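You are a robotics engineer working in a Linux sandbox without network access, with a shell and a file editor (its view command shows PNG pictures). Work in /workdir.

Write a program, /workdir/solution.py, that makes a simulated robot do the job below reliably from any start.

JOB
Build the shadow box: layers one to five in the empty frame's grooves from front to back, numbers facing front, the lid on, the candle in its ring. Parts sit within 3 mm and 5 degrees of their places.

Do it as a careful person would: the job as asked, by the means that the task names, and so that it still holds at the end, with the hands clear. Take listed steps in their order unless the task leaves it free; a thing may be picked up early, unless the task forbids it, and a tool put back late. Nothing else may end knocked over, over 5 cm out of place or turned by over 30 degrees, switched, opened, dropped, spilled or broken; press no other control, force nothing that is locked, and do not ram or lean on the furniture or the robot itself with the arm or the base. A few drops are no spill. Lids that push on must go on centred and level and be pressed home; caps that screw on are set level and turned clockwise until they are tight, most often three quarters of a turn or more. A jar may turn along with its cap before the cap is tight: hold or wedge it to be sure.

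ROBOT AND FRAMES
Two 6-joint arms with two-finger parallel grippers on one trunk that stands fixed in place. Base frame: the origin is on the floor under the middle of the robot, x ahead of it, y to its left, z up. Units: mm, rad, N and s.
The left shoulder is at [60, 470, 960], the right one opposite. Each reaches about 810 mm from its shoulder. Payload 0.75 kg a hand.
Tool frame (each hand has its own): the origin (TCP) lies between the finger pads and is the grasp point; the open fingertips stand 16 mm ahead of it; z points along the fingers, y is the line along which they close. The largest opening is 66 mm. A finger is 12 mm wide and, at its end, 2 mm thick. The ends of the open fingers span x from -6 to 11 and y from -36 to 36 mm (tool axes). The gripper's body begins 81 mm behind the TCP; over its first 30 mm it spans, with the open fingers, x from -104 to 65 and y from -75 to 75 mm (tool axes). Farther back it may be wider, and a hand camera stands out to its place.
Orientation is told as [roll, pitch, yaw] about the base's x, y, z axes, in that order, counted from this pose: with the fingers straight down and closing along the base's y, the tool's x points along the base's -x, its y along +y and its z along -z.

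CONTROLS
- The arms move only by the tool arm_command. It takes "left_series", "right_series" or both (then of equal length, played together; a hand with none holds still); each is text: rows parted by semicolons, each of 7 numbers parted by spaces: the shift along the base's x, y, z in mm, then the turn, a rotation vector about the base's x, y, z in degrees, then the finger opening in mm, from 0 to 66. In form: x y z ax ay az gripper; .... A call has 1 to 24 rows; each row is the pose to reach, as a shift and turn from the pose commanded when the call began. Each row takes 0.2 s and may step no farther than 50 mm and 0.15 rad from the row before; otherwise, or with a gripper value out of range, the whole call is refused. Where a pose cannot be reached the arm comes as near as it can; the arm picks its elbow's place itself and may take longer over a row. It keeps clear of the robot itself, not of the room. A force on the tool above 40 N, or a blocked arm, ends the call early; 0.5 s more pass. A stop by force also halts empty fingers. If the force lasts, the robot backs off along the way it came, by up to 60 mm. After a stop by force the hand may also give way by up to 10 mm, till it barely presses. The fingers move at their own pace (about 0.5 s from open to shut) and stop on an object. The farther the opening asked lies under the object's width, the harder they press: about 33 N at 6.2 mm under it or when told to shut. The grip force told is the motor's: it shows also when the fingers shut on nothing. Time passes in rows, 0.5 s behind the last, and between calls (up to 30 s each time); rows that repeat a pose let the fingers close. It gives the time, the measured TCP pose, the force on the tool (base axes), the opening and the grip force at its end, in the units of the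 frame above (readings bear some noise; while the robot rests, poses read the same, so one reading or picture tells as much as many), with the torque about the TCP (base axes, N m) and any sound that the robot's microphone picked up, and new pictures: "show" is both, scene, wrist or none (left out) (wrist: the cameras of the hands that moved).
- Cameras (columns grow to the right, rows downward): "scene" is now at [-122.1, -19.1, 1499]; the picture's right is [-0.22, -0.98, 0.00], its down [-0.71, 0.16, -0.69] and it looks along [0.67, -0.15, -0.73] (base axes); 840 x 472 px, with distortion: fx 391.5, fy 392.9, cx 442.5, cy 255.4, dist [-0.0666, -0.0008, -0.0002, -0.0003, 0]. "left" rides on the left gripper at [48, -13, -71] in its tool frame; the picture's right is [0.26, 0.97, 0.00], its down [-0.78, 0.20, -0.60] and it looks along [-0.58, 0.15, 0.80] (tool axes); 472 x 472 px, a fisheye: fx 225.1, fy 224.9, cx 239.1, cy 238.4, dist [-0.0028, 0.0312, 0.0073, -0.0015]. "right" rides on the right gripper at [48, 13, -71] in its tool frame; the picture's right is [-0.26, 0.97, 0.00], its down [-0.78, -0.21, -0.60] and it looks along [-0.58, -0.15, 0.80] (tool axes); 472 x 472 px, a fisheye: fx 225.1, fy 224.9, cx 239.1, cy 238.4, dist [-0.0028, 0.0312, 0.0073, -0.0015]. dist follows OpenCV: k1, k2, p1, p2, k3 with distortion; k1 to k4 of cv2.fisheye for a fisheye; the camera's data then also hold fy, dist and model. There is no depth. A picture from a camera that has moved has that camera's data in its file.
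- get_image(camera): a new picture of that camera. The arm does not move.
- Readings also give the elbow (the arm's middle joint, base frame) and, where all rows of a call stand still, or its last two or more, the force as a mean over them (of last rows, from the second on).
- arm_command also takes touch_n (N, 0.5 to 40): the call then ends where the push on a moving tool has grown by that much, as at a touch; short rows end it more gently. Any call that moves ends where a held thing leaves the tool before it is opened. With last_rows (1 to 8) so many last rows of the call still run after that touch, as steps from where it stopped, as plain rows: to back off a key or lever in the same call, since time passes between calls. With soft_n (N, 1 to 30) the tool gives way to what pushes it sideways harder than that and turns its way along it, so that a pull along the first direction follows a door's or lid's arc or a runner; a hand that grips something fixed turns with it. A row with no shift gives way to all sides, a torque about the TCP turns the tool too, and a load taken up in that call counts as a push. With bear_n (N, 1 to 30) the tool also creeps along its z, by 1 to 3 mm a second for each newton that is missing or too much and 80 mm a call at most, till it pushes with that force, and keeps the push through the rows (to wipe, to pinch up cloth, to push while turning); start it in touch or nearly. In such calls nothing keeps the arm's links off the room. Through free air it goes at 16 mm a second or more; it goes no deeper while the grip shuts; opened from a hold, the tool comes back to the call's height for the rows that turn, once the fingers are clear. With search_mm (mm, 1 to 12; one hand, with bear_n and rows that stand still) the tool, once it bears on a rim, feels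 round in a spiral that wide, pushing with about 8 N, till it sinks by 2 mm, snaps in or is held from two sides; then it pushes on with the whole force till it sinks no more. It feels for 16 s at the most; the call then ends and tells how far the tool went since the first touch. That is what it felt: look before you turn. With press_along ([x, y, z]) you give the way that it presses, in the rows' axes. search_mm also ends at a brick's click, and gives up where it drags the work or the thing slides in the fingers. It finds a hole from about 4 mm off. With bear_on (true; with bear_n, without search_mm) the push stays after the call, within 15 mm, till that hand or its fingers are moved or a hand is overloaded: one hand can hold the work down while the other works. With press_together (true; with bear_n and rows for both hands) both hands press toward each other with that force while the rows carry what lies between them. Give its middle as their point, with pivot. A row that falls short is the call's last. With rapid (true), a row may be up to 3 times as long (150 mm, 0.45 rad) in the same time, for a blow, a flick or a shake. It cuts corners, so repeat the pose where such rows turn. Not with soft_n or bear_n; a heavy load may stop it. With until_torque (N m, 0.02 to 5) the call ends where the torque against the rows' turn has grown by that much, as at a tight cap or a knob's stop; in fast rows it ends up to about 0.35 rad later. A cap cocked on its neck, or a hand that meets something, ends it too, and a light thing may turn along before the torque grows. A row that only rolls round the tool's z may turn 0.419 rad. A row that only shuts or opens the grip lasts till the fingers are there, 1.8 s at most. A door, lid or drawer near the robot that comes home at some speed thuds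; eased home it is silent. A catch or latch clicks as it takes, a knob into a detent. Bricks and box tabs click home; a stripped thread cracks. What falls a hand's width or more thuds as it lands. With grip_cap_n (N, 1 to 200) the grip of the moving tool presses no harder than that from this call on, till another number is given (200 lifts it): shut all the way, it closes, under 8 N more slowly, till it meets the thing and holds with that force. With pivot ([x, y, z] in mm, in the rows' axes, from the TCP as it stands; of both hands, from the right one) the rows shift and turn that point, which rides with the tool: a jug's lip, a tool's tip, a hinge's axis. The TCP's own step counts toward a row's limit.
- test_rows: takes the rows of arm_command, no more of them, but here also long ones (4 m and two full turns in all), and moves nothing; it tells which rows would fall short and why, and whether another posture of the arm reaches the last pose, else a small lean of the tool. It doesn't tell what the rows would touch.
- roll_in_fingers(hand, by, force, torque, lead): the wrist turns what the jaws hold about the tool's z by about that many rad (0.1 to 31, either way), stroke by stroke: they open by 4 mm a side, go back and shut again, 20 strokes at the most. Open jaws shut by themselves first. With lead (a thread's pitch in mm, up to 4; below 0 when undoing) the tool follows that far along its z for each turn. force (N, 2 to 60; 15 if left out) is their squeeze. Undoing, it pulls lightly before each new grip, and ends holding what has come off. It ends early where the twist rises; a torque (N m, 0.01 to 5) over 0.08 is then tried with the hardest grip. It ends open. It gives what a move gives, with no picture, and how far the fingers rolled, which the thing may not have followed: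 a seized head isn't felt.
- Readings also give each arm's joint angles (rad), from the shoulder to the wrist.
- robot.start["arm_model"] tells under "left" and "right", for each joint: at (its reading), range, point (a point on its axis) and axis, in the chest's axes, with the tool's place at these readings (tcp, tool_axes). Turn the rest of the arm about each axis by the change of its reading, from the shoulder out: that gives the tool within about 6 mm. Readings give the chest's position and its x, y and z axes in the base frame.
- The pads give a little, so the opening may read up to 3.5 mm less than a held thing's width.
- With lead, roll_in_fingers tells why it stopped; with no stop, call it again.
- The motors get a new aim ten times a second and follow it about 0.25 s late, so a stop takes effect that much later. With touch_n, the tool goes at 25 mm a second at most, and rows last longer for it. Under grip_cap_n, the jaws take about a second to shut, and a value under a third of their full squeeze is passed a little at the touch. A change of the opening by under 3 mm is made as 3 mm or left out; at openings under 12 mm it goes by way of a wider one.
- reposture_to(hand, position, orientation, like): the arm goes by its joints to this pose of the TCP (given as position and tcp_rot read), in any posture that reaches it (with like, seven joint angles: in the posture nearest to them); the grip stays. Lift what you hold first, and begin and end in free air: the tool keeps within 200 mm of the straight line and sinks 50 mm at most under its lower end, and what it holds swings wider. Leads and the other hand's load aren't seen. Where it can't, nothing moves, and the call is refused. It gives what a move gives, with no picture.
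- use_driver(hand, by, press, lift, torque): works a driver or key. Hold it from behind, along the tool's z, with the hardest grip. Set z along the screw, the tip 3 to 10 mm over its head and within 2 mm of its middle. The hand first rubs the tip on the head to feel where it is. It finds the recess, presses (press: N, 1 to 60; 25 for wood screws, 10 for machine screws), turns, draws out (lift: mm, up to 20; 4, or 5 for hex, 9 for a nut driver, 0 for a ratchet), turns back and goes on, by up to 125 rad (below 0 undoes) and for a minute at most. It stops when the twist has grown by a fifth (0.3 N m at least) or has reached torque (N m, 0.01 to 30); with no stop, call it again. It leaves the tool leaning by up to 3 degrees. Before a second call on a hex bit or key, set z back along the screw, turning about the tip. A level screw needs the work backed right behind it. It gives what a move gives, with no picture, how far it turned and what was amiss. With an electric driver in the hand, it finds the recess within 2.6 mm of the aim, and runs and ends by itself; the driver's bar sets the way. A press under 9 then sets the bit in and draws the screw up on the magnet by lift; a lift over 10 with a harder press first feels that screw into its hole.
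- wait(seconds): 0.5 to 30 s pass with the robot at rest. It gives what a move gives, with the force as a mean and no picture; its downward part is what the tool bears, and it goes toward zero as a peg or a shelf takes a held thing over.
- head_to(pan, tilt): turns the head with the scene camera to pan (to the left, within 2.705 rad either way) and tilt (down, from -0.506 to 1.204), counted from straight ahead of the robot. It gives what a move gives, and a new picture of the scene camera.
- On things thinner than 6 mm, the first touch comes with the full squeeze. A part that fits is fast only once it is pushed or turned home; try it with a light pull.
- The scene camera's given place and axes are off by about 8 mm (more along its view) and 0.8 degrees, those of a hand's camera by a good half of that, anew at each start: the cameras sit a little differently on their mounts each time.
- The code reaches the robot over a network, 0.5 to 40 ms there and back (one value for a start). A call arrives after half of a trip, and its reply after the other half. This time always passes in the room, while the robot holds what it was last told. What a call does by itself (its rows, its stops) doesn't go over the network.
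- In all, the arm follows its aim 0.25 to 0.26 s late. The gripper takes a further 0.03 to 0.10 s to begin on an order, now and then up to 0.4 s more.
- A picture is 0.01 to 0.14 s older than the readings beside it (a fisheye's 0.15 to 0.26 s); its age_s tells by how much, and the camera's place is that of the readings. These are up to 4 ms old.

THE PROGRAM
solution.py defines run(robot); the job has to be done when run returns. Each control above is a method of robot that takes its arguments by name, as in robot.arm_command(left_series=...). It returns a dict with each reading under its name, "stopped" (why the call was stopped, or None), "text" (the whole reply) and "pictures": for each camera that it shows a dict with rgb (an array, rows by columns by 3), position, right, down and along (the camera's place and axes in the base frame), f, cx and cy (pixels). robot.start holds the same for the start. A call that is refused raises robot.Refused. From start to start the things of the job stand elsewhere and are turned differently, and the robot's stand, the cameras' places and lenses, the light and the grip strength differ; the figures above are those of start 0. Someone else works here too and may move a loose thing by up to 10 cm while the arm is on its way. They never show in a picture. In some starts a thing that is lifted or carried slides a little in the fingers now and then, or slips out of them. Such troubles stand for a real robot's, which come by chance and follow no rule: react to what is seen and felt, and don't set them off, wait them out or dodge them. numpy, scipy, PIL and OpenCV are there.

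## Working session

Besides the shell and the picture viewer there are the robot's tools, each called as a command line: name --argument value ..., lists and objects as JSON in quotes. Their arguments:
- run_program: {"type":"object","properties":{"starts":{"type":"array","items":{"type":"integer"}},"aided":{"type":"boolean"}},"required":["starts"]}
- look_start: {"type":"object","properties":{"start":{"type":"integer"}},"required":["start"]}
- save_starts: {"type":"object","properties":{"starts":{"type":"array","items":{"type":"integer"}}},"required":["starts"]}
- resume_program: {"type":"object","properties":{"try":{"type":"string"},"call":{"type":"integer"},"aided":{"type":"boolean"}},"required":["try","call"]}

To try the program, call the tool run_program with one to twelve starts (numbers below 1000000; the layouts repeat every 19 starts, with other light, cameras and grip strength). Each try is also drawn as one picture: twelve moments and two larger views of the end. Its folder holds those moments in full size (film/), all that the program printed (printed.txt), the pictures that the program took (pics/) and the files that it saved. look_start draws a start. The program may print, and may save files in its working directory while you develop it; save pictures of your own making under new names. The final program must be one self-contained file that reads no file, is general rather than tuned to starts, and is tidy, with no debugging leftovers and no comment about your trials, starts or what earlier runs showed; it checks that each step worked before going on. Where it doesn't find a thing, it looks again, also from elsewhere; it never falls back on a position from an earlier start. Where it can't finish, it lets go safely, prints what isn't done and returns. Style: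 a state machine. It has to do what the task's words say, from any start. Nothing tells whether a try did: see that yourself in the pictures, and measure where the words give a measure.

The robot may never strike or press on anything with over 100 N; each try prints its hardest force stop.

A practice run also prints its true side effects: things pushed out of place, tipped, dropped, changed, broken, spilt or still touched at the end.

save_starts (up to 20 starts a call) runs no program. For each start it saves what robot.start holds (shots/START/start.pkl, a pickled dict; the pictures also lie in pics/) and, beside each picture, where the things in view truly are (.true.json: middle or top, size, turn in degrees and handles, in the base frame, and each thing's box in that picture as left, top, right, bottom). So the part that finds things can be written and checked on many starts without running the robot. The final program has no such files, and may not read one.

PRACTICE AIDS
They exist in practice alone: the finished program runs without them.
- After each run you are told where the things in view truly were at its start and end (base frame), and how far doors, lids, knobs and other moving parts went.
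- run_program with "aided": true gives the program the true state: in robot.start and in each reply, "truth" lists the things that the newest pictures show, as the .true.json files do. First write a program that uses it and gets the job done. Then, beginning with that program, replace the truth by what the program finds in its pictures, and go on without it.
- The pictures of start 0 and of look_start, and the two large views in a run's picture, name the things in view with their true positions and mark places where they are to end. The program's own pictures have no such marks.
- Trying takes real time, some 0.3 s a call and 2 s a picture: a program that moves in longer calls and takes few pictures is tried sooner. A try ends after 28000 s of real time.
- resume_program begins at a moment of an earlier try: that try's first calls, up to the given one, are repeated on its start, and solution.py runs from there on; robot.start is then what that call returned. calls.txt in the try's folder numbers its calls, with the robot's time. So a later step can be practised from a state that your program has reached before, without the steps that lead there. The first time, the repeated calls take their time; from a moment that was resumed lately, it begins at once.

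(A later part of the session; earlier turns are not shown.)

```bash
cd /workdir && cat src/30_vision.py
```

```text
# ---------------------------------------------------------------- seeing

GOOD_FIT = 0.4


def best_first(entry):
    """The key that sorts (score, ...) entries."""
    return -entry[0]


def hue_of(colours):
    return unit(colours + 12).astype(np.float32)


class View:
    """One picture, its lens, and where its camera is believed to be."""

    def __init__(self, picture):
        self.rgb = np.asarray(picture["rgb"], np.float32)
        self.focal = np.array([picture["f"], picture.get("fy", picture["f"])], float)
        self.centre = np.array([picture["cx"], picture["cy"]], float)
        self.dist = np.asarray(picture.get("dist", np.zeros(5)), float)
        self.fisheye = picture.get("model") == "fisheye"
        axes = np.array([picture["right"], picture["down"], picture["along"]], float).T
        self.pose = pose(picture["position"], Rotation.from_matrix(axes).as_matrix())
        pale = self.rgb.min(2)
        white = np.median(self.rgb[pale >= 0.8 * np.percentile(pale, 97)], axis=0) + 1
        self.brightness, self.tint = white.mean(), white / white.mean()
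        self._slopes, self._likeness = {}, {}

    def _bend(self, t):
        k, t2 = self.dist, t * t
        if self.fisheye:
            return t * (1 + t2 * (k[0] + t2 * (k[1] + t2 * (k[2] + t2 * k[3]))))
        return t * (1 + t2 * (k[0] + t2 * (k[1] + t2 * k[4])))

    def project(self, points):
        local = apply(inverse(self.pose), points)
        radius = np.hypot(local[..., 0], local[..., 1]) + 1e-9
        angle = np.minimum(np.arctan2(radius, local[..., 2]), 1.5 if self.fisheye else 1.05)
        scale = self._bend(angle if self.fisheye else np.tan(angle)) / radius
        return local[..., :2] * scale[..., None] * self.focal + self.centre

    def rays(self, pixels):
        flat = (np.asarray(pixels, float) - self.centre) / self.focal
        radius = np.linalg.norm(flat, axis=-1) + 1e-12
        t = radius.copy()
        for _ in range(10):
            t += radius - self._bend(t)
        angle = t if self.fisheye else np.arctan(t)
        local = np.concatenate([flat * (np.sin(angle) / radius)[..., None], np.cos(angle)[..., None]], -1)
        return local @ self.pose[:3, :3].T

    def inside(self, pixels, margin=4):
        size = np.array(self.rgb.shape[1::-1])
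        within = np.all((pixels >= margin) & (pixels <= size - 1 - margin), axis=-1)
        if self.fisheye:
            within &= np.linalg.norm(pixels - self.centre, axis=-1) < 1.16 * self.focal[0] - margin
        return within

    def sample(self, pixels):
        pixels = np.asarray(pixels, np.float32)
        return cv2.remap(self.rgb, pixels[..., 0], pixels[..., 1], cv2.INTER_CUBIC, borderMode=cv2.BORDER_REPLICATE)

    def nearest(self, image, pixels):
        at = np.clip(np.rint(pixels).astype(int), 0, np.array(self.rgb.shape[1::-1]) - 1)
        return image[at[..., 1], at[..., 0]]

    def slopes(self, blur):
        if blur not in self._slopes:
            soft = cv2.GaussianBlur(self.rgb, (0, 0), blur)
            self._slopes[blur] = np.concatenate([cv2.Sobel(soft, -1, 1, 0), cv2.Sobel(soft, -1, 0, 1)], 2) * blur / 8
        return self._slopes[blur]

    @cached_property
    def balanced(self):
        """The picture with the white of the bench set to a fixed grey."""
        return cv2.GaussianBlur(self.rgb, (0, 0), 0.7) * 210 / (self.brightness * self.tint)

    @cached_property
    def hues(self):
        return hue_of(self.balanced)

    def _nearness(self, colour):
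        paint = np.array(colour, np.float32)
        light = np.clip(self.balanced @ paint / (paint @ paint), 0.5, 1.25)
        miss = np.linalg.norm(self.balanced - light[..., None] * paint, axis=2)
        return np.exp(-0.5 * (miss / (0.06 * np.linalg.norm(self.balanced, axis=2) + 5)) ** 2)

    def likeness(self, colour):
        """How well each pixel passes for a colour, in light or shade, rather than for the background (0 to 1)."""
        if colour not in self._likeness:
            backgrounds = (WHITE, TEAL, GREY)
            if colour == ANY_LAYER:
                own = np.max([self.likeness(one) for one in (WALNUT, *LAYER_COLOURS.values())], axis=0)
            else:
                own = self._nearness(colour)
            if colour not in backgrounds + (ANY_LAYER,):
                own *= np.minimum(1, own / (np.max([self.likeness(one) for one in backgrounds], axis=0) + 1e-3))
            self._likeness[colour] = own
        return self._likeness[colour]

    def colour_share(self, colour, points):
        """The mean likeness at points in space; the last axis but one runs over the points."""
        return self.nearest(self.likeness(colour), self.project(points)).mean(-1)


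def cast(scene, origin, rays, shrink=0.0):
    """Distance, shaded colour and index of the body that each ray meets first."""
    distance, colour, index = np.full(len(rays), np.inf), np.zeros((len(rays), 3)), np.full(len(rays), -1)
    for number, body in enumerate(scene):
        axes = body.pose[:3, :3]
        start, local = (origin - body.pose[:3, 3]) @ axes, rays @ axes
        some = np.flatnonzero(body.shape.may_meet(start, local))
        if len(some):
            far, paint, normal = body.shape.cast(start, local[some], shrink)
            nearer = far < distance[some]
            shade = 0.62 + 0.38 * np.clip(normal[nearer] @ axes[2], -0.5, 1)
            some = some[nearer]
            distance[some], colour[some], index[some] = far[nearer], paint[nearer] * shade[:, None], number
    return distance, colour, index


class Outline:
    """Points on the visible edges of some bodies, each with the colour step expected across it."""

    def __init__(self, view, scene, bodies, spacing=2.5):
        eye = view.pose[:3, 3]
        edges = np.concatenate([np.concatenate([apply(b.pose, b.shape.edges[:, :2]),
                                                b.shape.edges[:, 2:] @ b.pose[:3, :3].T], 1) for b in bodies])
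        facing = np.einsum("nij,nj->ni", edges[:, 2:], eye - edges[:, 0]) > 0
        smooth = np.einsum("ni,ni->n", edges[:, 2], edges[:, 3]) > 0.9
        numbers = np.flatnonzero(np.where(smooth, facing[:, 0] != facing[:, 1], facing.any(1)))
        sights = unit(edges[numbers, :2] - eye)
        counts = np.maximum(1, np.linalg.norm(sights[:, 1] - sights[:, 0], axis=1) * view.focal[0] // spacing)
        numbers = np.repeat(numbers, counts.astype(int))
        share = np.concatenate([np.zeros(0)] + [(np.arange(n) + 0.5) / n for n in counts])
        run = edges[numbers, 1] - edges[numbers, 0]
        points = edges[numbers, 0] + share[:, None] * run
        pixels = view.project(points)
        tangent = unit(view.project(points + 0.1 * unit(run)) - pixels)
        normals = np.stack([-tangent[:, 1], tangent[:, 0]], 1)
        depth = np.linalg.norm(points - eye, axis=1)
        keep = np.flatnonzero(view.inside(pixels))
        keep = keep[cast(scene, eye, unit(points[keep] - eye), 0.02)[0] > depth[keep] - 0.2]
        colours, distances, met = map(np.array, zip(*[
            self._expected(view, scene, pixels[keep] + offset * normals[keep], depth[keep])
            for offset in (-1.8, -0.3, 0.3, 1.8)]))
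        own, behind = np.isin(met, [scene.index(body) for body in bodies]), np.abs(distances - depth[keep])
        ahead = np.where(own[1] == own[2], behind[2] < behind[1], own[2])
        foot = (own[1] != own[2]) & (np.where(ahead, behind[1], behind[2]) < 2)  # where it stands, in its own shadow
        colours[foot & ~own] *= 0.65
        for unknown, known in ((0, 2), (1, 2), (2, 1), (3, 1)):
            blank = np.isnan(colours[unknown, :, 0])
            colours[unknown, blank] = np.maximum(colours[known, blank].mean(1, keepdims=True), 70)
        ratios = np.diff(np.log(colours + 10), axis=0)
        steps = np.linalg.norm(ratios, axis=2)
        clean = (steps[1] > 0.2) & (steps[0] < 0.15) & (steps[2] < 0.15)
        keep = keep[clean]
        self.view, self.bodies = view, bodies
        self.points, self.pixels, self.normals = points[keep], pixels[keep], normals[keep]
        self.step = unit(colours[2, clean] - colours[1, clean])
        self.slack = np.hypot(1, 0.5 * view.focal[0] / depth[keep])  # near by, the model's own errors show
        contrast = np.maximum(ratios[1].std(1) / 0.12, (np.abs(ratios[1].mean(1)) - 0.5) / 0.4)
        self.sureness = np.clip(contrast * ~foot, 0.25, 1)[clean]  # shadows and mere shading may hide an edge
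        self.inward = np.where(ahead[clean, None], 2.0, -2.0) * self.normals
        self.hues, self.outer_hues = hue_of(np.where(ahead[:, None], colours[[2, 1]], colours[[1, 2]])[:, clean])

    @staticmethod
    def _expected(view, scene, pixels, depth):
        distance, colour, index = cast(scene, view.pose[:3, 3], view.rays(pixels))
        colour *= 1 - 0.2 * np.clip((distance - depth) / 40, 0, 1)[:, None]
        colour[index < 0] = np.nan
        return colour, distance, index

    def belongs(self, pixels, some=slice(None)):
        """Whether the colour just inside each of the pixels is the body's own (0 to 1)."""
        seen = self.view.nearest(self.view.hues, pixels + self.inward[some])
        return np.minimum(1, 1.4 * np.exp((np.einsum("knc,nc->kn", seen, self.hues[some]) - 1) / 0.12 ** 2))

    def parts_hues(self):
        """Whether the hue changes across each point as it should; unlike the brightness, it does so in shadow too."""
        inner, outer = (self.view.nearest(self.view.hues, self.pixels + side * self.inward) for side in (1, -1))
        change = self.hues - self.outer_hues
        size = np.linalg.norm(change, axis=1)
        return (size > 0.2) & (np.linalg.norm(inner - outer - change, axis=1) < size / 2)

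    def measure(self, reach):
        """How far across each point the matching edge lies in the picture, and how clear it is (0 to 1)."""
        offsets = np.arange(-reach - 1.5, reach + 1.51, 0.5)
        line = self.pixels[:, None] + offsets[:, None] * self.normals[:, None]
        tangent = np.stack([self.normals[:, 1], -self.normals[:, 0]], 1)[:, None]
        profile = sum(self.view.sample(line + k * tangent) for k in (-1, 0, 1)) / 3
        rise = profile[:, 4:] + profile[:, 3:-1] - profile[:, 1:-3] - profile[:, :-4]
        match = np.einsum("nkc,nc->nk", rise, self.step)
        offsets = offsets[3:-3]
        before, here, after = match[:, :-2], match[:, 1:-1], match[:, 2:]
        likeness = np.clip(here / (np.linalg.norm(rise[:, 1:-1], axis=2) + 1e-6), 0, 1)
        own = self.belongs(line[:, 3:-3].transpose(1, 0, 2)).T
        merit = np.sqrt(np.maximum(here, 0)) * likeness * own * np.exp(-0.5 * (offsets / reach) ** 2)
        merit *= (here >= before) & (here > after)
        best = (np.arange(len(merit)), merit.argmax(1))
        shift = np.clip((before[best] - after[best]) / np.minimum(before[best] - 2 * here[best] + after[best], -1e-6),
                        -1, 1)
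        return offsets[best[1]] + shift / 4, (merit[best] > 0) * own[best] * np.clip((here[best] - 8) / 25, 0, 1)


class Freedom:
    """A small unknown motion that some bodies and cameras share, in the axes of a reference pose.

    spread holds its likely size: three turns, then three shifts.  Steps are counted in spreads.
    """

    def __init__(self, movers, reference, spread):
        self.movers, self.reference, self.spread = movers, reference.copy(), np.asarray(spread, float)
        self.taken = np.zeros(6)

    def move(self, step):
        twist = step * self.spread
        motion = self.reference @ pose(twist[3:], twist[:3]) @ inverse(self.reference)
        for mover in self.movers:
            mover.pose = motion @ mover.pose
        self.reference, self.taken = motion @ self.reference, self.taken + step

    def sense(self, outline):
        """1 if it moves what is outlined, -1 if it moves the camera, 0 if both or neither."""
        return (outline.bodies[0] in self.movers) - (outline.view in self.movers)

    def pixels(self, outline, steps, some=slice(None)):
        """Where an outline's points would be seen after each of the steps."""
        twists = steps * self.spread * abs(self.sense(outline))
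        turns, shifts = Rotation.from_rotvec(twists[:, :3]).as_matrix(), twists[:, None, 3:]
        local = apply(inverse(self.reference), outline.points[some])
        moved = (local - shifts) @ turns if self.sense(outline) < 0 else local @ turns.transpose(0, 2, 1) + shifts
        return outline.view.project(apply(self.reference, moved))


class Fit:
    """Lays bodies onto pictures by way of some freedoms.  A sight is a view and bodies in it that move as one."""

    def __init__(self, scene, sights, freedoms):
        self.scene, self.sights, self.freedoms = scene, sights, freedoms
        self.start = self.end = [(mover, mover.pose) for freedom in freedoms for mover in freedom.movers]
        self.points, self.hits = np.zeros((2, len(sights), 2, 2))  # summed over the directions across the edges

    @property
    def quality(self):
        return self.quality_of(range(len(self.sights)))

    def quality_of(self, sights):
        """The share of the outline points of some sights that lie on an edge in the picture."""
        return np.trace(self.hits[sights].sum(0)) / max(self.count_of(sights), 1)

    def weakest_of(self, sights):
        """That share for the direction in which it is least; it is low for a box that has slid along itself."""
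        prior = 5 * np.eye(2)
        return eigvalsh(self.hits[sights].sum(0) + self.quality_of(sights) * prior, self.points[sights].sum(0) + prior)[0]

    def count_of(self, sights):
        return np.trace(self.points[sights].sum(0))

    @property
    def evidence(self):
        """How many outline points lie on an edge in the pictures."""
        return np.trace(self.hits.sum(0))

    def _outlines(self):
        outlines = {number: Outline(view, self.scene, bodies) for number, (view, bodies) in enumerate(self.sights)}
        return {number: outline for number, outline in outlines.items() if len(outline.points) >= 8}

    def _match(self, outline, steps, blur):
        some = np.linspace(0, len(outline.points) - 1, int(min(len(outline.points), 6 * len(outline.points) ** 0.5)))
        some, view = some.astype(int), outline.view
        weights = (outline.normals[some, :, None] * outline.step[some, None]).reshape(-1, 6).astype(np.float32)
        pixels = self.freedoms[0].pixels(outline, steps, some)
        match = np.einsum("knc,nc->kn", view.nearest(view.slopes(blur), pixels), weights)
        return np.clip(match / 14, -0.3, 1) * (0.3 + 0.7 * outline.belongs(pixels, some))

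    def search(self, tries=500):
        """A wide random search over the first freedom, for when the bodies may be many pixels off."""
        random, freedom = np.random.default_rng(0), self.freedoms[0]
        for blur, width in ((3.0, 1.0), (1.8, 0.35), (1.2, 0.15)):
            outlines = [outline for outline in self._outlines().values() if freedom.sense(outline)]
            best = np.zeros((1, 6))
            for narrowing in (1.0, 0.5, 0.3, 0.15) if outlines else ():
                steps = np.vstack([best, random.choice(best, tries) + random.normal(size=(tries, 6)) * width * narrowing])
                score = np.hstack([self._match(outline, steps, blur) for outline in outlines]).mean(1)
                best = steps[np.argsort(0.003 * ((freedom.taken + steps) ** 2).sum(1) - score)[:12]]
            freedom.move(best[0])
        return self

    def _slope(self, outline):
        probes = np.eye(6) * 1e-3
        return np.hstack([np.einsum("knc,nc->nk", freedom.pixels(outline, probes) - outline.pixels, outline.normals)
                          for freedom in self.freedoms]) * 1e3

    def refine(self, reaches=(3, 2, 1.5)):
        """Robust least squares, over all freedoms, on the edges within so many pixels of the outlines."""
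        for reach in reaches:
            outlines = self._outlines()
            self.points[:] = self.hits[:] = 0
            if not outlines:
                break
            offset, weight, slack, sureness, parted = np.hstack(
                [(*outline.measure(reach), outline.slack, outline.sureness, outline.parts_hues())
                 for outline in outlines.values()])
            slope = np.vstack([self._slope(outline) for outline in outlines.values()]) / slack[:, None]
            offset /= slack
            taken, miss = np.concatenate([freedom.taken for freedom in self.freedoms]), offset
            for scale in reach * np.array([0.8, 0.5, 0.3, 0.25, 0.25]):
                trust = weight / (1 + (miss / scale) ** 2) ** 1.5 / 0.6 ** 2
                step = np.linalg.solve(slope.T @ (slope * trust[:, None]) + np.eye(len(taken)),
                                       slope.T @ (trust * offset) - taken)
                miss = offset - slope @ step
            for freedom, own in zip(self.freedoms, step.reshape(-1, 6)):
                freedom.move(own)
            owner = np.concatenate([np.full(len(outline.points), number) for number, outline in outlines.items()])
            normals = np.vstack([outline.normals for outline in outlines.values()])
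            across = np.einsum("n,ni,nj->nij", sureness, normals, normals)
            np.add.at(self.points, owner, across)
            hits = np.maximum((np.abs(miss) < 0.75) * np.minimum(2 * weight, 1), 0.7 * parted)
            np.add.at(self.hits, owner, across * hits[:, None, None])
        return self

    def undo(self):
        self.end = [(mover, mover.pose) for mover, _ in self.start]
        for mover, start in self.start:
            mover.pose = start
        return self

    def redo(self):
        for mover, end in self.end:
            mover.pose = end
        return self


def best_of(attempt, ways, lead=0.02):
    """Tries a fit in several ways and keeps the best; the first way is given a lead."""
    fits = [attempt(way).undo() for way in ways]
    return max(fits, key=lambda fit: fit.quality + lead * (fit is fits[0])).redo()


class Stencil:
    """Points on a shape and just beside it, as seen from one side, with the colours that belong there."""

    def __init__(self, view, shape, place):
        eye = apply(inverse(place), view.pose[:3, 3])
        rays = unit(np.random.default_rng(0).uniform(shape.low - 12, shape.high + 12, (1200, 3)) - eye)
        distance, colours, _ = shape.cast(eye, rays)
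        around = shape.cast(eye, rays, -10.0)[0]
        around[np.isfinite(shape.cast(eye, rays, -2.5)[0])] = np.inf
        palette, counts = np.unique(colours[np.isfinite(distance)], axis=0, return_counts=True)
        patches = [(np.where((colours == colour).all(1), distance, np.inf), colour, weight)
                   for colour, weight in zip(palette, np.sqrt(counts) / np.sqrt(counts).sum())]
        self.view, self.groups = view, []
        for depth, colour, weight in patches + [(around, palette[counts.argmax()], -0.7)]:
            some = np.flatnonzero(np.isfinite(depth))[:int(6 + 70 * abs(weight))]
            if len(some):
                self.groups.append((eye + rays[some] * depth[some, None], tuple(colour), weight))

    def score(self, places):
        axes, shifts = places[:, :3, :3].transpose(0, 2, 1), places[:, None, :3, 3]
        return sum(weight * self.view.colour_share(colour, points @ axes + shifts)
                   for points, colour, weight in self.groups)


def likely_places(view, shape, region, rest=np.eye(4)):
    """Places at the mat's height that suit a shape by colour, with their scores, the best first.

    region is a middle and half the sides of a rectangle; rest tells how the shape stands or lies.
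    """
    random, eye, found = np.random.default_rng(0), view.pose[:3, 3], []
    middle, sides = np.asarray(region, float)

    def places(spots):
        result = np.tile(np.eye(4), (len(spots), 1, 1))
        result[:, :3, :3] = Rotation.from_rotvec(spots[:, 2:] * UP).as_matrix()
        result[:, :2, 3], result[:, 2, 3] = spots[:, :2], MAT_TOP
        return result @ rest

    for aspect in np.arange(24) * np.pi / 12:
        stencil = Stencil(view, shape, places(np.array([[eye[0] + np.hypot(*(middle - eye[:2])), eye[1], aspect]]))[0])
        points, colour, _ = max(stencil.groups, key=lambda group: group[2])
        pixels = np.argwhere(view.likeness(colour) > 0.5)[:, ::-1]
        if not len(pixels):
            continue
        rays, points = view.rays(random.choice(pixels, 6000)), apply(rest, random.choice(points, 6000))
        yaws = aspect + np.arctan2(rays[:, 1], rays[:, 0])
        spots = eye + rays * (MAT_TOP + points[:, 2:] - eye[2]) / np.minimum(rays[:, 2:], -0.01)
        spots -= Rotation.from_rotvec(yaws[:, None] * UP).apply(points)
        spots[:, 2] = yaws
        spots = spots[np.all(np.abs(spots[:, :2] - middle) < sides, axis=1)][:500]
        if not len(spots):
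            continue
        for width in (12, 6, 3, 1.5):
            spots = spots[np.argsort(-stencil.score(places(spots)))[:10]]
            spots = np.vstack([spots, random.choice(spots, 120) + random.normal(size=(120, 3)) * width * [1, 1, 0.008]])
        scores = stencil.score(places(spots))
        found.append((scores.max(), places(spots)[scores.argmax()]))
    return sorted(found, key=best_first)
```

```bash
cd /workdir && cat src/40_arm.py src/50_bench.py
```

```text
# ---------------------------------------------------------------- the arms' build

UPPER_ARM, UPPER_BEND, FOREARM, WRIST_TO_TCP = 306.0, 0.197, 300.0, 199.7
JOINT_LOW = np.array([-3.05, -1.81, 0.04, -3.05, -1.83, -3.05])
JOINT_HIGH = np.array([3.05, 1.22, 3.10, 3.05, 2.19, 3.05])
WRIST_TO_TOOL = np.array([[0.0, 0, 1], [0, 1, 0], [-1, 0, 0]])
TOOL_DOWN = np.diag([-1.0, 1.0, -1.0])


def shoulder(hand):
    return np.array([60.0, 470.0 * SIDE[hand], 960.0])


def forearm_axes(joints):
    return Rotation.from_euler("ZY", np.stack([joints[..., 0], joints[..., 1] + joints[..., 2] - np.pi / 2], -1))


def elbow_of(hand, joints):
    swing, lift = joints[..., 0], joints[..., 1] + UPPER_BEND
    way = np.stack([np.sin(lift) * np.cos(swing), np.sin(lift) * np.sin(swing), np.cos(lift)], -1)
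    return shoulder(hand) + UPPER_ARM * way


def tool_of(hand, joints):
    """The tool pose for six joint angles, all counted as on the right arm."""
    forearm = forearm_axes(joints)
    axes = (forearm * Rotation.from_euler("XYX", joints[3:])).as_matrix() @ WRIST_TO_TOOL
    return pose(elbow_of(hand, joints) + forearm.apply([FOREARM, 0, 0]) + WRIST_TO_TCP * axes[:, 2], axes)


def joints_of(hand, tools):
    """Joint angles for tool poses, and how far each wrist centre then is from the shoulder."""
    reach = tools[..., :3, 3] - WRIST_TO_TCP * tools[..., :3, 2] - shoulder(hand)
    stretch = np.linalg.norm(reach, axis=-1)
    bend = np.arccos(np.clip((stretch ** 2 - UPPER_ARM ** 2 - FOREARM ** 2) / (2 * UPPER_ARM * FOREARM), -1, 1))
    lift = np.arccos(reach[..., 2] / stretch) - np.arctan2(FOREARM * np.sin(bend), UPPER_ARM + FOREARM * np.cos(bend))
    arm = np.stack([np.arctan2(reach[..., 1], reach[..., 0]), lift - UPPER_BEND, bend + UPPER_BEND], -1)
    wrist = forearm_axes(arm).inv() * Rotation.from_matrix(tools[..., :3, :3] @ WRIST_TO_TOOL.T)
    return np.concatenate([arm, wrist.as_euler("XYX")], -1), stretch


def limbs(hand, tool, width):
    """The bodies of an arm, from the fingers to the elbow."""
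    joints = joints_of(hand, tool)[0]
    return gripper(tool, width) + [Body(FOREARM_SHAPE, pose(elbow_of(hand, joints), forearm_axes(joints).as_matrix()))]


class Trouble(Exception):
    """A step did not work out."""


class Arm:
    """One arm.  Its readings are put right by joint offsets that are learnt from pictures."""

    # Each joint has to travel this far to get over its friction and play.
    RUN_UP = np.array([0.025, 0.05, 0.05, 0.04, 0.035, 0.035])
    # This much is lost to friction before the joints turn back from a descent.
    SLACK = np.array([0, -0.026, -0.008, 0, 0.003, 0])

    def __init__(self, robot, hand):
        self.robot, self.hand = robot, hand
        self.offsets, self.calibrated, self.located = np.zeros(9), False, False
        self.mishaps = []  # the tool's pose at each trouble with the present part
        self.doubt = np.diag([0.012] * 3 + [0.045] * 3 + [8.0] * 3) ** 2
        self.note(robot.start)
        self.aim, self.opening = self.reading, min(66.0, self.width)
        first = View(robot.start["pictures"][hand])
        self.mount, self.tints = inverse(self.reading) @ first.pose, [first.tint]

    def note(self, reply):
        axes = Rotation.from_euler("xyz", reply[self.hand + "_tcp_rot"]).as_matrix() @ TOOL_DOWN
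        self.reading = pose(reply[self.hand + "_position"], axes)
        self.width, self.push = reply[self.hand + "_grip_width"], reply[self.hand + "_contact_force"][2]

    def _tool(self, offsets):
        return pose(offsets[6:]) @ tool_of(self.hand, joints_of(self.hand, self.reading)[0] + offsets[:6])

    @property
    def tool(self):
        return self._tool(self.offsets)

    @property
    def empty(self):
        """Whether fingers that were told to shut have nothing between them."""
        return self.width < 0.1

    def bodies(self):
        return limbs(self.hand, self.tool, self.width)

    def strain(self, tools):
        """A cost for tool poses: 0 at ease, 1 close to a limit of the arm, infinite beyond.

        When troubles repeat, poses like those at which they came cost more, so that other ones are tried.
        """
        joints, stretch = joints_of(self.hand, pose(-self.offsets[6:]) @ tools)
        room = np.minimum(joints - JOINT_LOW, JOINT_HIGH - joints).min(-1)
        nearness = np.max([(stretch - 520) / 65, (330 - stretch) / 90, (0.45 - room) / 0.33,
                           (0.55 - joints[..., 4]) / 0.33], axis=0)
        alike = sum(np.linalg.norm((tools - mishap) * [1, 1, 1, 0.003], axis=(-2, -1)) < 0.45
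                    for mishap in self.mishaps[1:])
        return np.where(nearness > 1.2, np.inf, np.maximum(nearness, 0) ** 2) + 0.7 * alike

    def learn(self, tool):
        """One Kalman step on the offsets, from the tool pose that a picture showed."""
        def miss(offsets):
            guess = self._tool(offsets)
            return np.concatenate([tool[:3, 3] - guess[:3, 3], turn_of(tool @ inverse(guess))])

        self.doubt = self.doubt + np.diag([0.003] * 6 + [1.2] * 3) ** 2
        slope = np.array([miss(self.offsets) - miss(self.offsets + step) for step in np.eye(9) * 1e-4]).T * 1e4
        gain = self.doubt @ slope.T @ inverse(slope @ self.doubt @ slope.T + np.diag([0.1] * 3 + [0.0005] * 3) ** 2)
        for _ in range(2):
            self.offsets = self.offsets + gain @ miss(self.offsets)
        self.doubt, self.located = self.doubt - gain @ slope @ self.doubt, True

    def _send(self, rows, **options):
        text = ";".join(" ".join(f"{value:.3f}" for value in (*row, self.opening)) for row in rows)
        reply = self.robot.arm_command(**{self.hand + "_series": text}, **options)
        self.note(reply)
        return reply["stopped"]

    def move(self, path, pace=25.0, gain=1.0):
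        """Leads the tool through poses at up to pace mm a row (one figure, or one for each leg).

        gain is the share that is made good of how far the last move fell short.
        """
        joints = joints_of(self.hand, pose(-self.offsets[6:]) @ np.array(path))[0] - self.offsets[:6]
        corners = [blend(self.aim, self.reading, gain)] + [tool_of(self.hand, angles) for angles in joints]
        aims = []
        for start, end, step in zip(corners, corners[1:], np.broadcast_to(pace, len(joints))):
            way = max(np.linalg.norm(end[:3, 3] - start[:3, 3]), 300 * np.linalg.norm(turn_of(end @ inverse(start))))
            aims += [blend(start, end, share) for share in np.linspace(0, 1, 2 + int(way / step))[1:]]
        aims.append(aims[-1])
        self.aim = corners[0]
        for first in range(0, len(aims), 24):
            batch = aims[first:first + 24]
            stopped = self._send([(*(aim[:3, 3] - self.aim[:3, 3]), *turn_of(aim @ inverse(self.aim)) / DEG)
                                  for aim in batch])
            self.aim = batch[-1]
            if stopped or np.linalg.norm(self.reading[:3, 3] - self.aim[:3, 3]) > 45:
                self.aim = self.reading
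                raise Trouble(f"the {self.hand} arm stopped: {stopped or 'it fell short'}")
            if self.opening == 0 and self.empty:
                raise Trouble("it has slipped out of the fingers")

    def rise(self, height):
        """Goes straight up from the end of a descent, gently at first."""
        joints = joints_of(self.hand, np.array([lifted(self.tool, step) for step in (0, min(height, 20), height)]))[0]
        self.move([tool_of(self.hand, angles + self.SLACK) for angles in joints], [14, 7, 15])

    def _swing(self, tool, run_up, room):
        """The poses that lead to the top of a descent so that every joint has had its run-up, as far as there is room."""
        above = lifted(tool, run_up)
        there, here, beyond = joints_of(self.hand, np.array([above, tool, lifted(tool, -30)]))[0]
        extra, needed = np.zeros(6), min(8.0, room(above) - 1)

        def swung(angles):
            one = tool_of(self.hand, there + angles)
            return lifted(one, max(0.0, above[2, 3] - one[2, 3]))

        for joint, wanted in enumerate(self.RUN_UP):
            likely = -1 if there[joint] - beyond[joint] < -0.006 else 1
            for side in (likely, -likely):
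                trial = extra.copy()
                trial[joint] = side * np.clip(wanted - side * (there[joint] - here[joint]), 0, wanted)
                if room(swung(trial)) >= needed:
                    extra = trial
                    break
        rise = lifted(self.tool, max(0.0, above[2, 3] - self.tool[2, 3]))
        return [rise] + [swung(share * extra) for share in (1, 1, 0.7, 0.45, 0.28, 0.15, 0.05)]

    def home_in(self, tool, run_up, room, is_there):
        """Comes straight down to a pose again and again, each time the same way so that friction repeats.

        It ends when is_there accepts the tool's pose; room tells how far a tool pose is from all obstacles.
        """
        descent = [lifted(tool, height) for height in (run_up, 8, 4, 2, 0, 0)]
        for attempt in range(12):
            swing = self._swing(tool, run_up, room)
            self.move(swing + descent, [14] * len(swing) + [7] * len(descent), 1.0 if attempt < 2 else 0.5)
            if self.push > 8:
                raise Trouble(f"the {self.hand} hand has met something")
            if is_there(self.tool):
                return

    def grip(self, opening):
        self.opening = opening
        self._send([np.zeros(6)] * 2)

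    def look(self):
        view = View(self.robot.get_image(camera=self.hand)["pictures"][self.hand])
        self.tints.append(view.tint)
        view.pose, view.tint = self.tool @ self.mount, np.median(self.tints, axis=0)
        return view

    def calibrate(self):
        """Finds from the fingertips in the picture how the camera sits on the hand, if that is not known yet."""
        if self.calibrated or self.opening < 66:
            return
        view, tool = self.look(), self.tool
        tips = [Body(FINGER_TIPS[side], tool @ pose([0, side * self.width / 2, 0])) for side in (1, -1)]
        fit = Fit(tips, [(view, tips)], [Freedom([view], view.pose, (0.006, 0.006, 0.006, 3, 3, 6))])
        if fit.search().refine().quality > 0.6:
            self.mount, self.calibrated = inverse(tool) @ view.pose, True


# ---------------------------------------------------------------- what is where

SHAPES = {"mat": MAT, "sample": SAMPLE, "frame": FRAME, "lid": LID, "candle": CANDLE, "holder": HOLDER, **LAYERS}
STANDING = ("mat", "sample", "frame", "lid", "candle", "holder")
WHOLE_BENCH = ((400, 0), (260, 680))
ON_THE_MAT = (0.0002, 0.0002, 0.01, 2.5, 2.5, 0.05)
NUDGED = (0.0002, 0.0002, 0.06, 8.0, 8.0, 0.05)
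IN_A_SLOT = (0.04, 0.001, 0.004, 0.8, 0.4, 0.1)
ASKEW = (0.03, 0.002, 0.015, 3.0, 1.5, 0.3)
ON_ITS_SIDE = pose([0, 40, 15], [np.pi / 2, 0, 0])


def title(name):
    return f"layer {name}" if name in LAYERS else f"the {name}"


def in_slot(holder, y, reversed_, lean=0.0):
    return holder @ pose([0, y, SLOT_FLOOR], [lean, 0, 0]) @ pose(turn=np.pi * reversed_ * UP)


class Bench:
    """The things as last seen, and which of them stand in the holder or on the frame."""

    def __init__(self):
        self.things, self.support, self.platform = {}, {}, Body(PLATFORM, pose())
        self.upset = False  # whether the candle may have fallen over

    def group(self, name):
        return [self.things[member] for member in self.members(name)]

    def bodies(self, but=()):
        return [body for body in self.things.values() if body not in but] + [self.platform]

    def standing(self):
        """The names of the things that stand on the mat by themselves, and of the mat."""
        return [name for name in self.things if name not in self.support]

    def members(self, name):
        """The name of the thing that carries this one, followed by those of all that it carries."""
        root = self.support.get(name, name)
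        return [root] + [part for part, under in self.support.items() if under == root]

    def forget(self, name):
        del self.things[name]
        self.support.pop(name, None)

    def register(self, view, riders, hiding, spread, roots):
        """Puts a camera and some things right by each other, and tells how well each of them fits the picture.

        riders are bodies that move with the camera; hiding are others that may be in the way.
        """
        freedoms, sights, owners = [Freedom([view] + riders, view.pose, spread)], [], []
        for root in roots:
            group, shown = self.group(root), self._shown(root)
            freedoms.append(Freedom(group, pose(group[0].middle), ON_THE_MAT))
            freedoms += [Freedom([layer], layer.pose, ASKEW if layer.pose[2, 3] > MAT_TOP + 14 else IN_A_SLOT)
                         for layer in group[1:] if root == "holder"]
            sights += [(view, [body]) for body in shown]
            owners += [root] * len(shown)
        fit = Fit(self.bodies() + riders + hiding, sights, freedoms)
        fit.search().refine((4, 3))
        for root in roots:
            if root != "mat":
                self._follow(view, root, fit.scene)
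        fit.refine((2, 1.5))
        own = {root: [owner == root for owner in owners] for root in roots}
        return fit, {root: fit.weakest_of(own[root]) for root in roots if fit.count_of(own[root]) >= 25}

    def _shown(self, root):
        """The bodies by which a thing is known in a picture; layers inside the frame are too dark for that."""
        return [self.things[name] for name in self.members(root) if root != "frame" or name not in LAYERS]

    def _follow(self, view, name, scene):
        """Moves a thing that fits a picture poorly to a place near by, if it fits better there."""
        group, sights = self.group(name), [(view, self._shown(name))]
        before = Fit(scene, sights, [Freedom(group, pose(group[0].middle), ON_THE_MAT)])
        if before.refine((2,)).quality < 0.8:
            fit = Fit(scene, sights, [Freedom(group, pose(group[0].middle), NUDGED)])
            if fit.search(300).refine((3, 2)).quality < before.quality + 0.05:
                fit.undo()

    def update(self, view, riders, hiding, spread, wanted):
        """Checks in an overview that things stand where they did, looks for those that don't, and lists the missing."""
        qualities = self.register(view, riders, hiding, spread, self.standing())[1] if self.things else {}
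        doubtful = [name for name in wanted if qualities.get(name, 0) < GOOD_FIT]
        return [name for name in doubtful if not self.find(view, name, riders + hiding)]

    def face_layers(self, view, hiding):
        """Finds for each layer in the holder which way it faces and leans, by its outline and its white label."""
        for number in self.members("holder")[1:]:
            layer, start, guesses = self.things[number], self.things[number].pose, []
            label = [(tab_place(number) + x, 0, z) for x in (-6.5, 6.5) for z in range(94, 110, 2)]
            for turn in (0, np.pi):
                layer.pose = start @ pose(turn=turn * UP)
                fit = Fit(self.bodies() + hiding, [(view, [layer])], [Freedom([layer], layer.pose, IN_A_SLOT)])
                quality = fit.search(100).refine().quality
                colour = WHITE if apply(inverse(layer.pose), view.pose[:3, 3])[1] < 0 else LAYER_COLOURS[number]
                guesses.append((quality + view.colour_share(colour, apply(layer.pose, label)), layer.pose))
            layer.pose = min(guesses, key=best_first)[1]

    def find_layer(self, view, number, hiding):
        """Looks for a layer that may have left its slot, in that slot and leaning on top of the holder."""
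        layer, holder = self.things[number], self.things["holder"].pose
        last = inverse(holder) @ layer.pose
        y = min(SLOT_PLACES, key=lambda place: abs(place - last[1, 3]))

        def attempt(way):
            height, x, lean = way
            layer.pose = holder @ pose([x, 0, height]) @ in_slot(pose(), y, last[0, 0] < 0, lean * DEG)
            fit = Fit(self.bodies() + hiding, [(view, [layer])],
                      [Freedom([layer], layer.pose, 3 * np.array(ASKEW) if height else IN_A_SLOT)])
            return fit.search(200).refine()

        ways = [(0, 0, 0)] + [(SLOT_DEPTH, x, lean) for x in (-25, 0, 25) for lean in (-23, -11, 11, 23)]
        if best_of(attempt, ways, 0.1).quality < 0.6:
            layer.pose = holder @ last
            return False
        self.support[number] = "holder"
        return True

    def find(self, view, name, hiding):
        """Looks for a thing, with all that it carries, anywhere at first and later near where it was."""
        known = name in self.things
        group = self.group(name) if known else [Body(SHAPES[name], pose())]
        if name == "holder" and not known:
            places = likely_places(view, FULL_HOLDER, WHOLE_BENCH)[:12]
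            guesses = sorted((self._filled_holder(view, place) for _, place in places), key=best_first)[:4]
        else:
            shape, region = merged(group), (group[0].pose[:2, 3], (170, 170)) if known else WHOLE_BENCH
            rests = [pose()] + [ON_ITS_SIDE] * (name == "candle" and self.upset)
            guesses = [(score, Body(shape, place))
                       for rest in rests for score, place in likely_places(view, shape, region, rest)[:5]]
        place = self._pick(view, guesses, self.bodies(but=group) + hiding)
        if place is None:
            return False
        motion = place @ inverse(group[0].pose)
        for body in group:
            body.pose = motion @ body.pose
        self.things[name] = group[0]
        if name == "holder" and not known:
            for number, y in self._slots(view, place)[1].items():
                self.things[number] = Body(LAYERS[number], self._facing(view, place, y))
                self.support[number] = "holder"
        return True

    def _pick(self, view, guesses, others):
        """The pose of the guess that fits best, or None if none fits or standing cannot be told from lying."""
        found = []
        for score, body in guesses:
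            start, freedom = body.pose, Freedom([body], pose(body.middle), (0.004, 0.004, 0.05, 4, 4, 4))
            quality = Fit(others + [body], [(view, [body])], [freedom]).search(300).refine().quality
            if quality > GOOD_FIT and score > 0.25:
                found.append((quality + score, self._levelled(view, body, start)))
        found.sort(key=best_first)
        stands = {place[2, 2] > 0.5 for merit, place in found if merit > found[0][0] - 0.12}
        return found[0][1] if len(stands) == 1 else None

    @staticmethod
    def _levelled(view, body, start):
        """The pose that rests on the mat as start does and looks most like the body's pose from this camera."""
        sight = body.middle - view.pose[:3, 3]
        place = body.pose[:3, 3] + sight * (start[2, 3] - body.pose[2, 3]) / sight[2]
        return pose(place, (pose(turn=yaw_of(body.pose @ inverse(start)) * UP) @ start)[:3, :3])

    @staticmethod
    def _facing(view, holder, y):
        return in_slot(holder, y, apply(inverse(holder), view.pose[:3, 3])[1] > 0)

    @staticmethod
    def _slots(view, holder):
        """Tells by the colours of their top bars which layer stands in which slot, and how well that fits."""
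        bar = [(x, 0, z) for x in range(-50, 51, 5) for z in (82, 86)]
        bars = np.array([[apply(in_slot(holder, y, False, lean * DEG), bar) for lean in range(-6, 7, 2)]
                         for y in SLOT_PLACES])
        shares = np.array([view.colour_share(colour, bars).max(1) for colour in LAYER_COLOURS.values()])
        rows, slots = linear_sum_assignment(-shares)
        return shares[rows, slots].mean(), {number: SLOT_PLACES[slot] for number, slot in zip(LAYER_COLOURS, slots)}

    def _filled_holder(self, view, place):
        score, slots = self._slots(view, place)
        layers = [Body(LAYERS[number], self._facing(view, place, y)) for number, y in slots.items()]
        return score, Body(merged([Body(HOLDER, place)] + layers), place)
```

```bash
cd /workdir && cat src/60_plan.py
```

```text
# ---------------------------------------------------------------- planning

PARKED = {hand: pose([270, 500 * SIDE[hand], 1040], TOOL_DOWN) for hand in HANDS}
OFF_LIMITS = [Body(Shape([box((180, 900), (-900, 900), (700, 775), GREY, False)]), pose()),
              Body(Shape([box((-300, -150), (-90, 90), (830, 1600), GREY, False)]), pose())]


def pinch(yaw, tilt, pad=(2.9, 0, 8)):
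    """The tool pose that has a point between its pads at the origin; tilt leans it to the camera's side (degrees)."""
    return pose(turn=yaw * DEG * UP) @ pose(turn=[0, -tilt * DEG, 0]) @ pose(turn=TOOL_DOWN) @ inverse(pose(pad))


@dataclass(eq=False)
class Part:
    """How a part may be held and how it goes home.  Heights count from where it rests."""

    name: object
    seat: np.ndarray  # its place, in the frame's axes
    spot: tuple  # where it is gripped
    pinches: list  # the tool poses that may grip it, counted from the spot
    symmetry: int  # how many turns about its upright look alike
    thickness: float  # at the spot
    opening: float  # of the fingers that reach for it
    over: float  # the height where the fingertips are just above it
    lift: float  # the height that frees it from where it stands
    mouth: float  # the height where it meets the frame
    engaged: float  # the height where it is looked at again, to see that it has gone in
    clear: float  # the height where it may swing over the frame
    releases: list  # the heights at which it may be let go
    firmness: float  # how much harder it is pressed at each new try, N
    feet: list  # the points on it that have to be aimed
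    play: tuple  # how well, along the frame's x and y
    marks: list  # the points on the frame that have to be seen meanwhile
    dislike: object  # a cost for each direction to watch from, in the frame's axes

    @property
    def flat(self):
        return self.name in LAYERS

    @property
    def turns(self):
        return [pose(turn=2 * np.pi * step / self.symmetry * UP) for step in range(self.symmetry)]

    def between_pads(self, hold):
        """The spot where it is held, with z up the part and y along the jaws, in the tool's axes."""
        up = unit(hold[:3, 2] * [1, 0, 1])
        return pose(apply(hold, self.spot) * [1, 0, 1], np.stack([np.cross([0, 1, 0], up), [0, 1, 0], up], 1))

    def snug(self, hold):
        """A pose in the tool's axes, set true between the pads as the jaws do it."""
        pads = self.between_pads(hold)
        spin = yaw_of(inverse(pads) @ hold)
        return pads @ pose(turn=(np.pi * round(spin / np.pi) if self.flat else spin) * UP) @ inverse(pose(self.spot))


RIM_CORNERS = [(x, y, RIM) for x in (-70, 70) for y in (0, 66)]
PARTS = [
    Part(number, groove(number), spot=(tab_place(number), 0, 103),
         pinches=[pinch(yaw, tilt) for yaw in (0, 180) for tilt in range(-45, 61, 5)],
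         symmetry=1, thickness=2, opening=15, over=28, lift=125, mouth=RIM - FLOOR, engaged=60, clear=118,
         releases=[5, 9, 13, 17, 21, 25], firmness=0,
         feet=[(-59, 0, 0), (59, 0, 0)], play=(0.4, 1.2), marks=RIM_CORNERS,
         dislike=lambda away: 4 * away[:, 0] ** 2 + 1.5 * away[:, 2] ** 2)
    for number in LAYERS
] + [
    Part("lid", LID_SEAT, spot=(0, 0, 45),
         pinches=[pinch(yaw, tilt) for yaw in range(0, 180, 15) for tilt in range(-30, 41, 10)],
         symmetry=2, thickness=19, opening=44, over=26, lift=60, mouth=7, engaged=0, clear=36, releases=[0], firmness=4,
         feet=[(x, y, 0) for x in (-74, 74) for y in (-37, 37)], play=(0.7, 0.7), marks=RIM_CORNERS,
         dislike=lambda away: 3 * (np.abs(away[:, 0]) - np.abs(away[:, 1])) ** 2 + 8 * (away[:, 2] - 0.53) ** 2),
    Part("candle", CANDLE_SEAT, spot=(0, 0, 58),
         pinches=[pinch(0, tilt, (x, 0, 3 if abs(tilt) < 40 else 8)) for tilt in range(-65, 66, 5) for x in (-1, 3)],
         symmetry=24, thickness=30, opening=56, over=30, lift=100, mouth=9.3, engaged=3, clear=34, releases=[3], firmness=2,
         feet=[(0, 0, 0)], play=(0.7, 0.7), marks=[(x, 92 + y, 21) for x in (-16, 16) for y in (-16, 16)],
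         dislike=lambda away: 3 * np.minimum(away[:, 1], 0) ** 2 + 1.5 * away[:, 2] ** 2),
]


@dataclass(eq=False)
class Plan:
    """Which hand takes a part, how, and where it sets it down."""

    hand: str
    grip: np.ndarray  # the tool's pose in the part's axes
    turn: np.ndarray  # the like-looking turn of the part that the grip counts from
    base: str  # the thing on which the part is set down
    seat: np.ndarray  # the place, in that thing's axes
    release: float  # the height over it at which the fingers open


def crowding(gap):
    return np.inf if gap < 1.5 else (max(0.0, 9 - gap) / 7.5) ** 2


def plan_for(part, place, base, seat, bench, arms):
    """The plan from a place to a seat that strains an arm least and keeps the hand farthest from all else, or None."""
    body, goal, turns = Body(SHAPES[part.name], place), bench.things[base].pose @ seat, part.turns
    others = bench.bodies(but=[bench.things[part.name]])

    def effort(hand, tool, heights):
        return arms[hand].strain(np.array([lifted(tool, height) for height in heights])).max()

    def room(hand, tool, opening):
        gap = clearance(limbs(hand, tool, opening), others, 9)
        return gap if gap < 1.5 else clearance(limbs(hand, lifted(tool, 25), opening), others, gap)

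    def taking(hand, grip, turn):
        tool = place @ turn @ grip
        cost = effort(hand, tool, (0, part.lift))
        if cost < np.inf:
            cost += crowding(min(room(hand, tool, part.opening), clearance([Body(HAND, tool)], [body], 9)))
        return cost

    def setting(hand, grip, turn, release):
        tool = lifted(goal @ turn @ grip, release)
        cost = effort(hand, tool, (0, part.clear + 20 - release)) + (release / 20) ** 2
        if cost < np.inf:
            cost += crowding(room(hand, tool, part.thickness + 10))
        return cost

    best, best_cost = None, np.inf
    releases = part.releases if base == "frame" else [0]
    for grip in sorted((pose(part.spot) @ one for one in part.pinches), key=lambda grip: grip[2, 2]):
        for hand in HANDS:
            cost = 1.5 * (1 + grip[2, 2]) / (1 - np.cos(45 * DEG))
            if cost >= best_cost:
                continue
            taken, first = min((taking(hand, grip, turn), index) for index, turn in enumerate(turns))
            if cost + taken >= best_cost:
                continue
            placed, last, release = min((setting(hand, grip, turn, release), index, release)
                                        for index, turn in enumerate(turns) for release in releases)
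            if cost + taken + placed < best_cost:
                best, best_cost = Plan(hand, grip, turns[first], base, seat @ turns[last], release), cost + taken + placed
    return best


def relay_for(part, bench, arms):
    """A plan that sets a part on a free spot of the mat from where it can be brought home, or None."""
    body, mat = bench.things[part.name], bench.things["mat"]
    halfway = (body.middle + apply(bench.things["frame"].pose, part.seat[:3, 3])) / 2
    spots = [pose([x, y, 0]) for x in range(-320, 321, 40) for y in range(-80, 81, 40)]
    spots = [spot for spot in sorted(spots, key=lambda spot: np.linalg.norm((mat.pose @ spot)[:3, 3] - halfway))
             if clearance([Body(body.shape, mat.pose @ spot)], bench.bodies(but=[body, mat]), 35) >= 35]
    for spot in spots[:12]:
        if plan_for(part, mat.pose @ spot, "frame", part.seat, bench, arms):
            plan = plan_for(part, body.pose, "mat", spot, bench, arms)
            if plan:
                return plan
    return None


class Maze:
    """Finds for an arm a way between two tool poses; room tells how far a tool pose is from all obstacles."""

    SWEEP = np.array([2, 2, 1.5, 1, 1, 1])  # about how far each joint swings the hand
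    BENT = np.array([-np.inf, -np.inf, 0.7, -np.inf, 0.1, -np.inf])  # keeps the elbow and the wrist from going straight

    def __init__(self, hand, start, goal, room):
        self.hand, self.room = hand, room
        self.first, self.last = joints_of(hand, np.array([start, goal]))[0]
        self.ends = [(tool[:3, 3], room(tool)) for tool in (start, goal)]
        self.low = np.min([JOINT_LOW + 0.1, self.first, self.last], axis=0)
        self.high = np.max([JOINT_HIGH - 0.1, self.first, self.last], axis=0)
        self.least_outreach = min(130, self._outreach(start) - 10, self._outreach(goal) - 10)
        self.random = np.random.default_rng(0)

    def _outreach(self, tool):
        """How far the wrist is from the upright through the shoulder, near which the arm swings wildly."""
        return np.linalg.norm((apply(tool, -WRIST_TO_TCP * UP) - shoulder(self.hand))[:2])

    def _length(self, start, end):
        return np.abs((end - start) * self.SWEEP).max()

    def _steps(self, corners):
        return np.vstack([np.linspace(start, end, 2 + int(self._length(start, end) / 0.12))[1:]
                          for start, end in zip(corners, corners[1:])])

    def _free(self, corners, margin):
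        for joints in self.random.permutation(self._steps(corners)):
            tool = tool_of(self.hand, joints)
            needed = min(margin, *(gap - 3 + 0.1 * np.linalg.norm(tool[:3, 3] - place) for place, gap in self.ends))
            if self._outreach(tool) < self.least_outreach or self.room(tool) < needed:
                return False
        return True

    def _arched(self):
        for rise in np.arange(6)[:, None] * [0, -0.08, 0, 0, 0.08, 0]:
            inner = [self.first + share * (self.last - self.first) + rise for share in (0.04, 0.96)]
            corners = [self.first, *np.clip(inner, self.low, self.high), self.last]
            if self._free(corners, 25):
                return corners
        return None

    def _grown(self):
        """Grows a tree of free moves from each end till the two meet, then cuts the corners."""
        trees = [[self.first]], [[self.last]]
        for attempt in range(500):
            own, other = trees[attempt % 2], trees[1 - attempt % 2]
            aim = self.first + self.random.uniform(0, 1, 6) * (self.last - self.first) + self.random.normal(0, 0.4, 6)
            branch = min(own, key=lambda chain: self._length(chain[-1], aim))
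            step = (aim - branch[-1]) * self.random.uniform(0.2, 0.9) / self._length(branch[-1], aim)
            node = np.clip(branch[-1] + step, np.maximum(self.low, self.BENT), self.high)
            if not self._free([branch[-1], node], 20):
                continue
            own.append(branch + [node])
            meeting = min(other, key=lambda chain: self._length(chain[-1], node))
            if self._free([node, meeting[-1]], 20):
                corners = (own[-1] + meeting[::-1])[::1 - 2 * (attempt % 2)]
                for index in range(len(corners) - 2, 0, -1):
                    if self._free([corners[index - 1], corners[index + 1]], 20):
                        del corners[index]
                return corners
        return None

    def way(self):
        corners = self._arched() or self._grown()
        return corners and [tool_of(self.hand, joints) for joints in self._steps(corners)]


def lookouts(arm, sample, points, dislike, scene, obstacles):
    """Tool poses from which an arm's camera sees some points well, the best first.

    sample is a picture of that camera; dislike gives a cost for each direction to look from.
    """
    azimuth, elevation, distance, roll = np.array(np.meshgrid(
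        np.arange(0, 360, 10) * DEG, np.array([22, 32, 42, 55]) * DEG, (200, 240, 290), np.arange(-90, 91, 30) * DEG)
    ).reshape(4, -1)
    away = np.stack([np.cos(azimuth) * np.cos(elevation), np.sin(azimuth) * np.cos(elevation), np.sin(elevation)], 1)
    right = unit(np.cross(UP, away))
    cameras = np.tile(np.eye(4), (len(away), 1, 1))
    cameras[:, :3, :3] = (np.stack([right, np.cross(right, away), -away], 2)
                          @ Rotation.from_euler("ZX", np.stack([roll, np.full_like(roll, -22 * DEG)], 1)).as_matrix())
    cameras[:, :3, 3] = points.mean(0) + distance[:, None] * away
    tools = cameras @ inverse(arm.mount)
    cost = arm.strain(tools) + dislike(away) + (distance - 200) / 80 + 0.1 * roll ** 2
    found = []
    for index in np.argsort(cost)[:min(1500, np.isfinite(cost).sum())]:
        if len(found) >= 3 and cost[index] > sorted(entry[0] for entry in found)[2]:
            break
        bodies, eye = limbs(arm.hand, tools[index], 66), cameras[index, :3, 3]
        if clearance(bodies, obstacles, 25) < 25:
            continue
        sample.pose = cameras[index]
        seen = cast(scene + bodies, eye, unit(points - eye))[0] > np.linalg.norm(points - eye, axis=1) - 10
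        seen &= sample.inside(sample.project(points), 15)
        found.append((cost[index] + 6 * (1 - seen.mean()), tools[index]))
    return [tool for _, tool in sorted(found, key=lambda entry: entry[0])]
```

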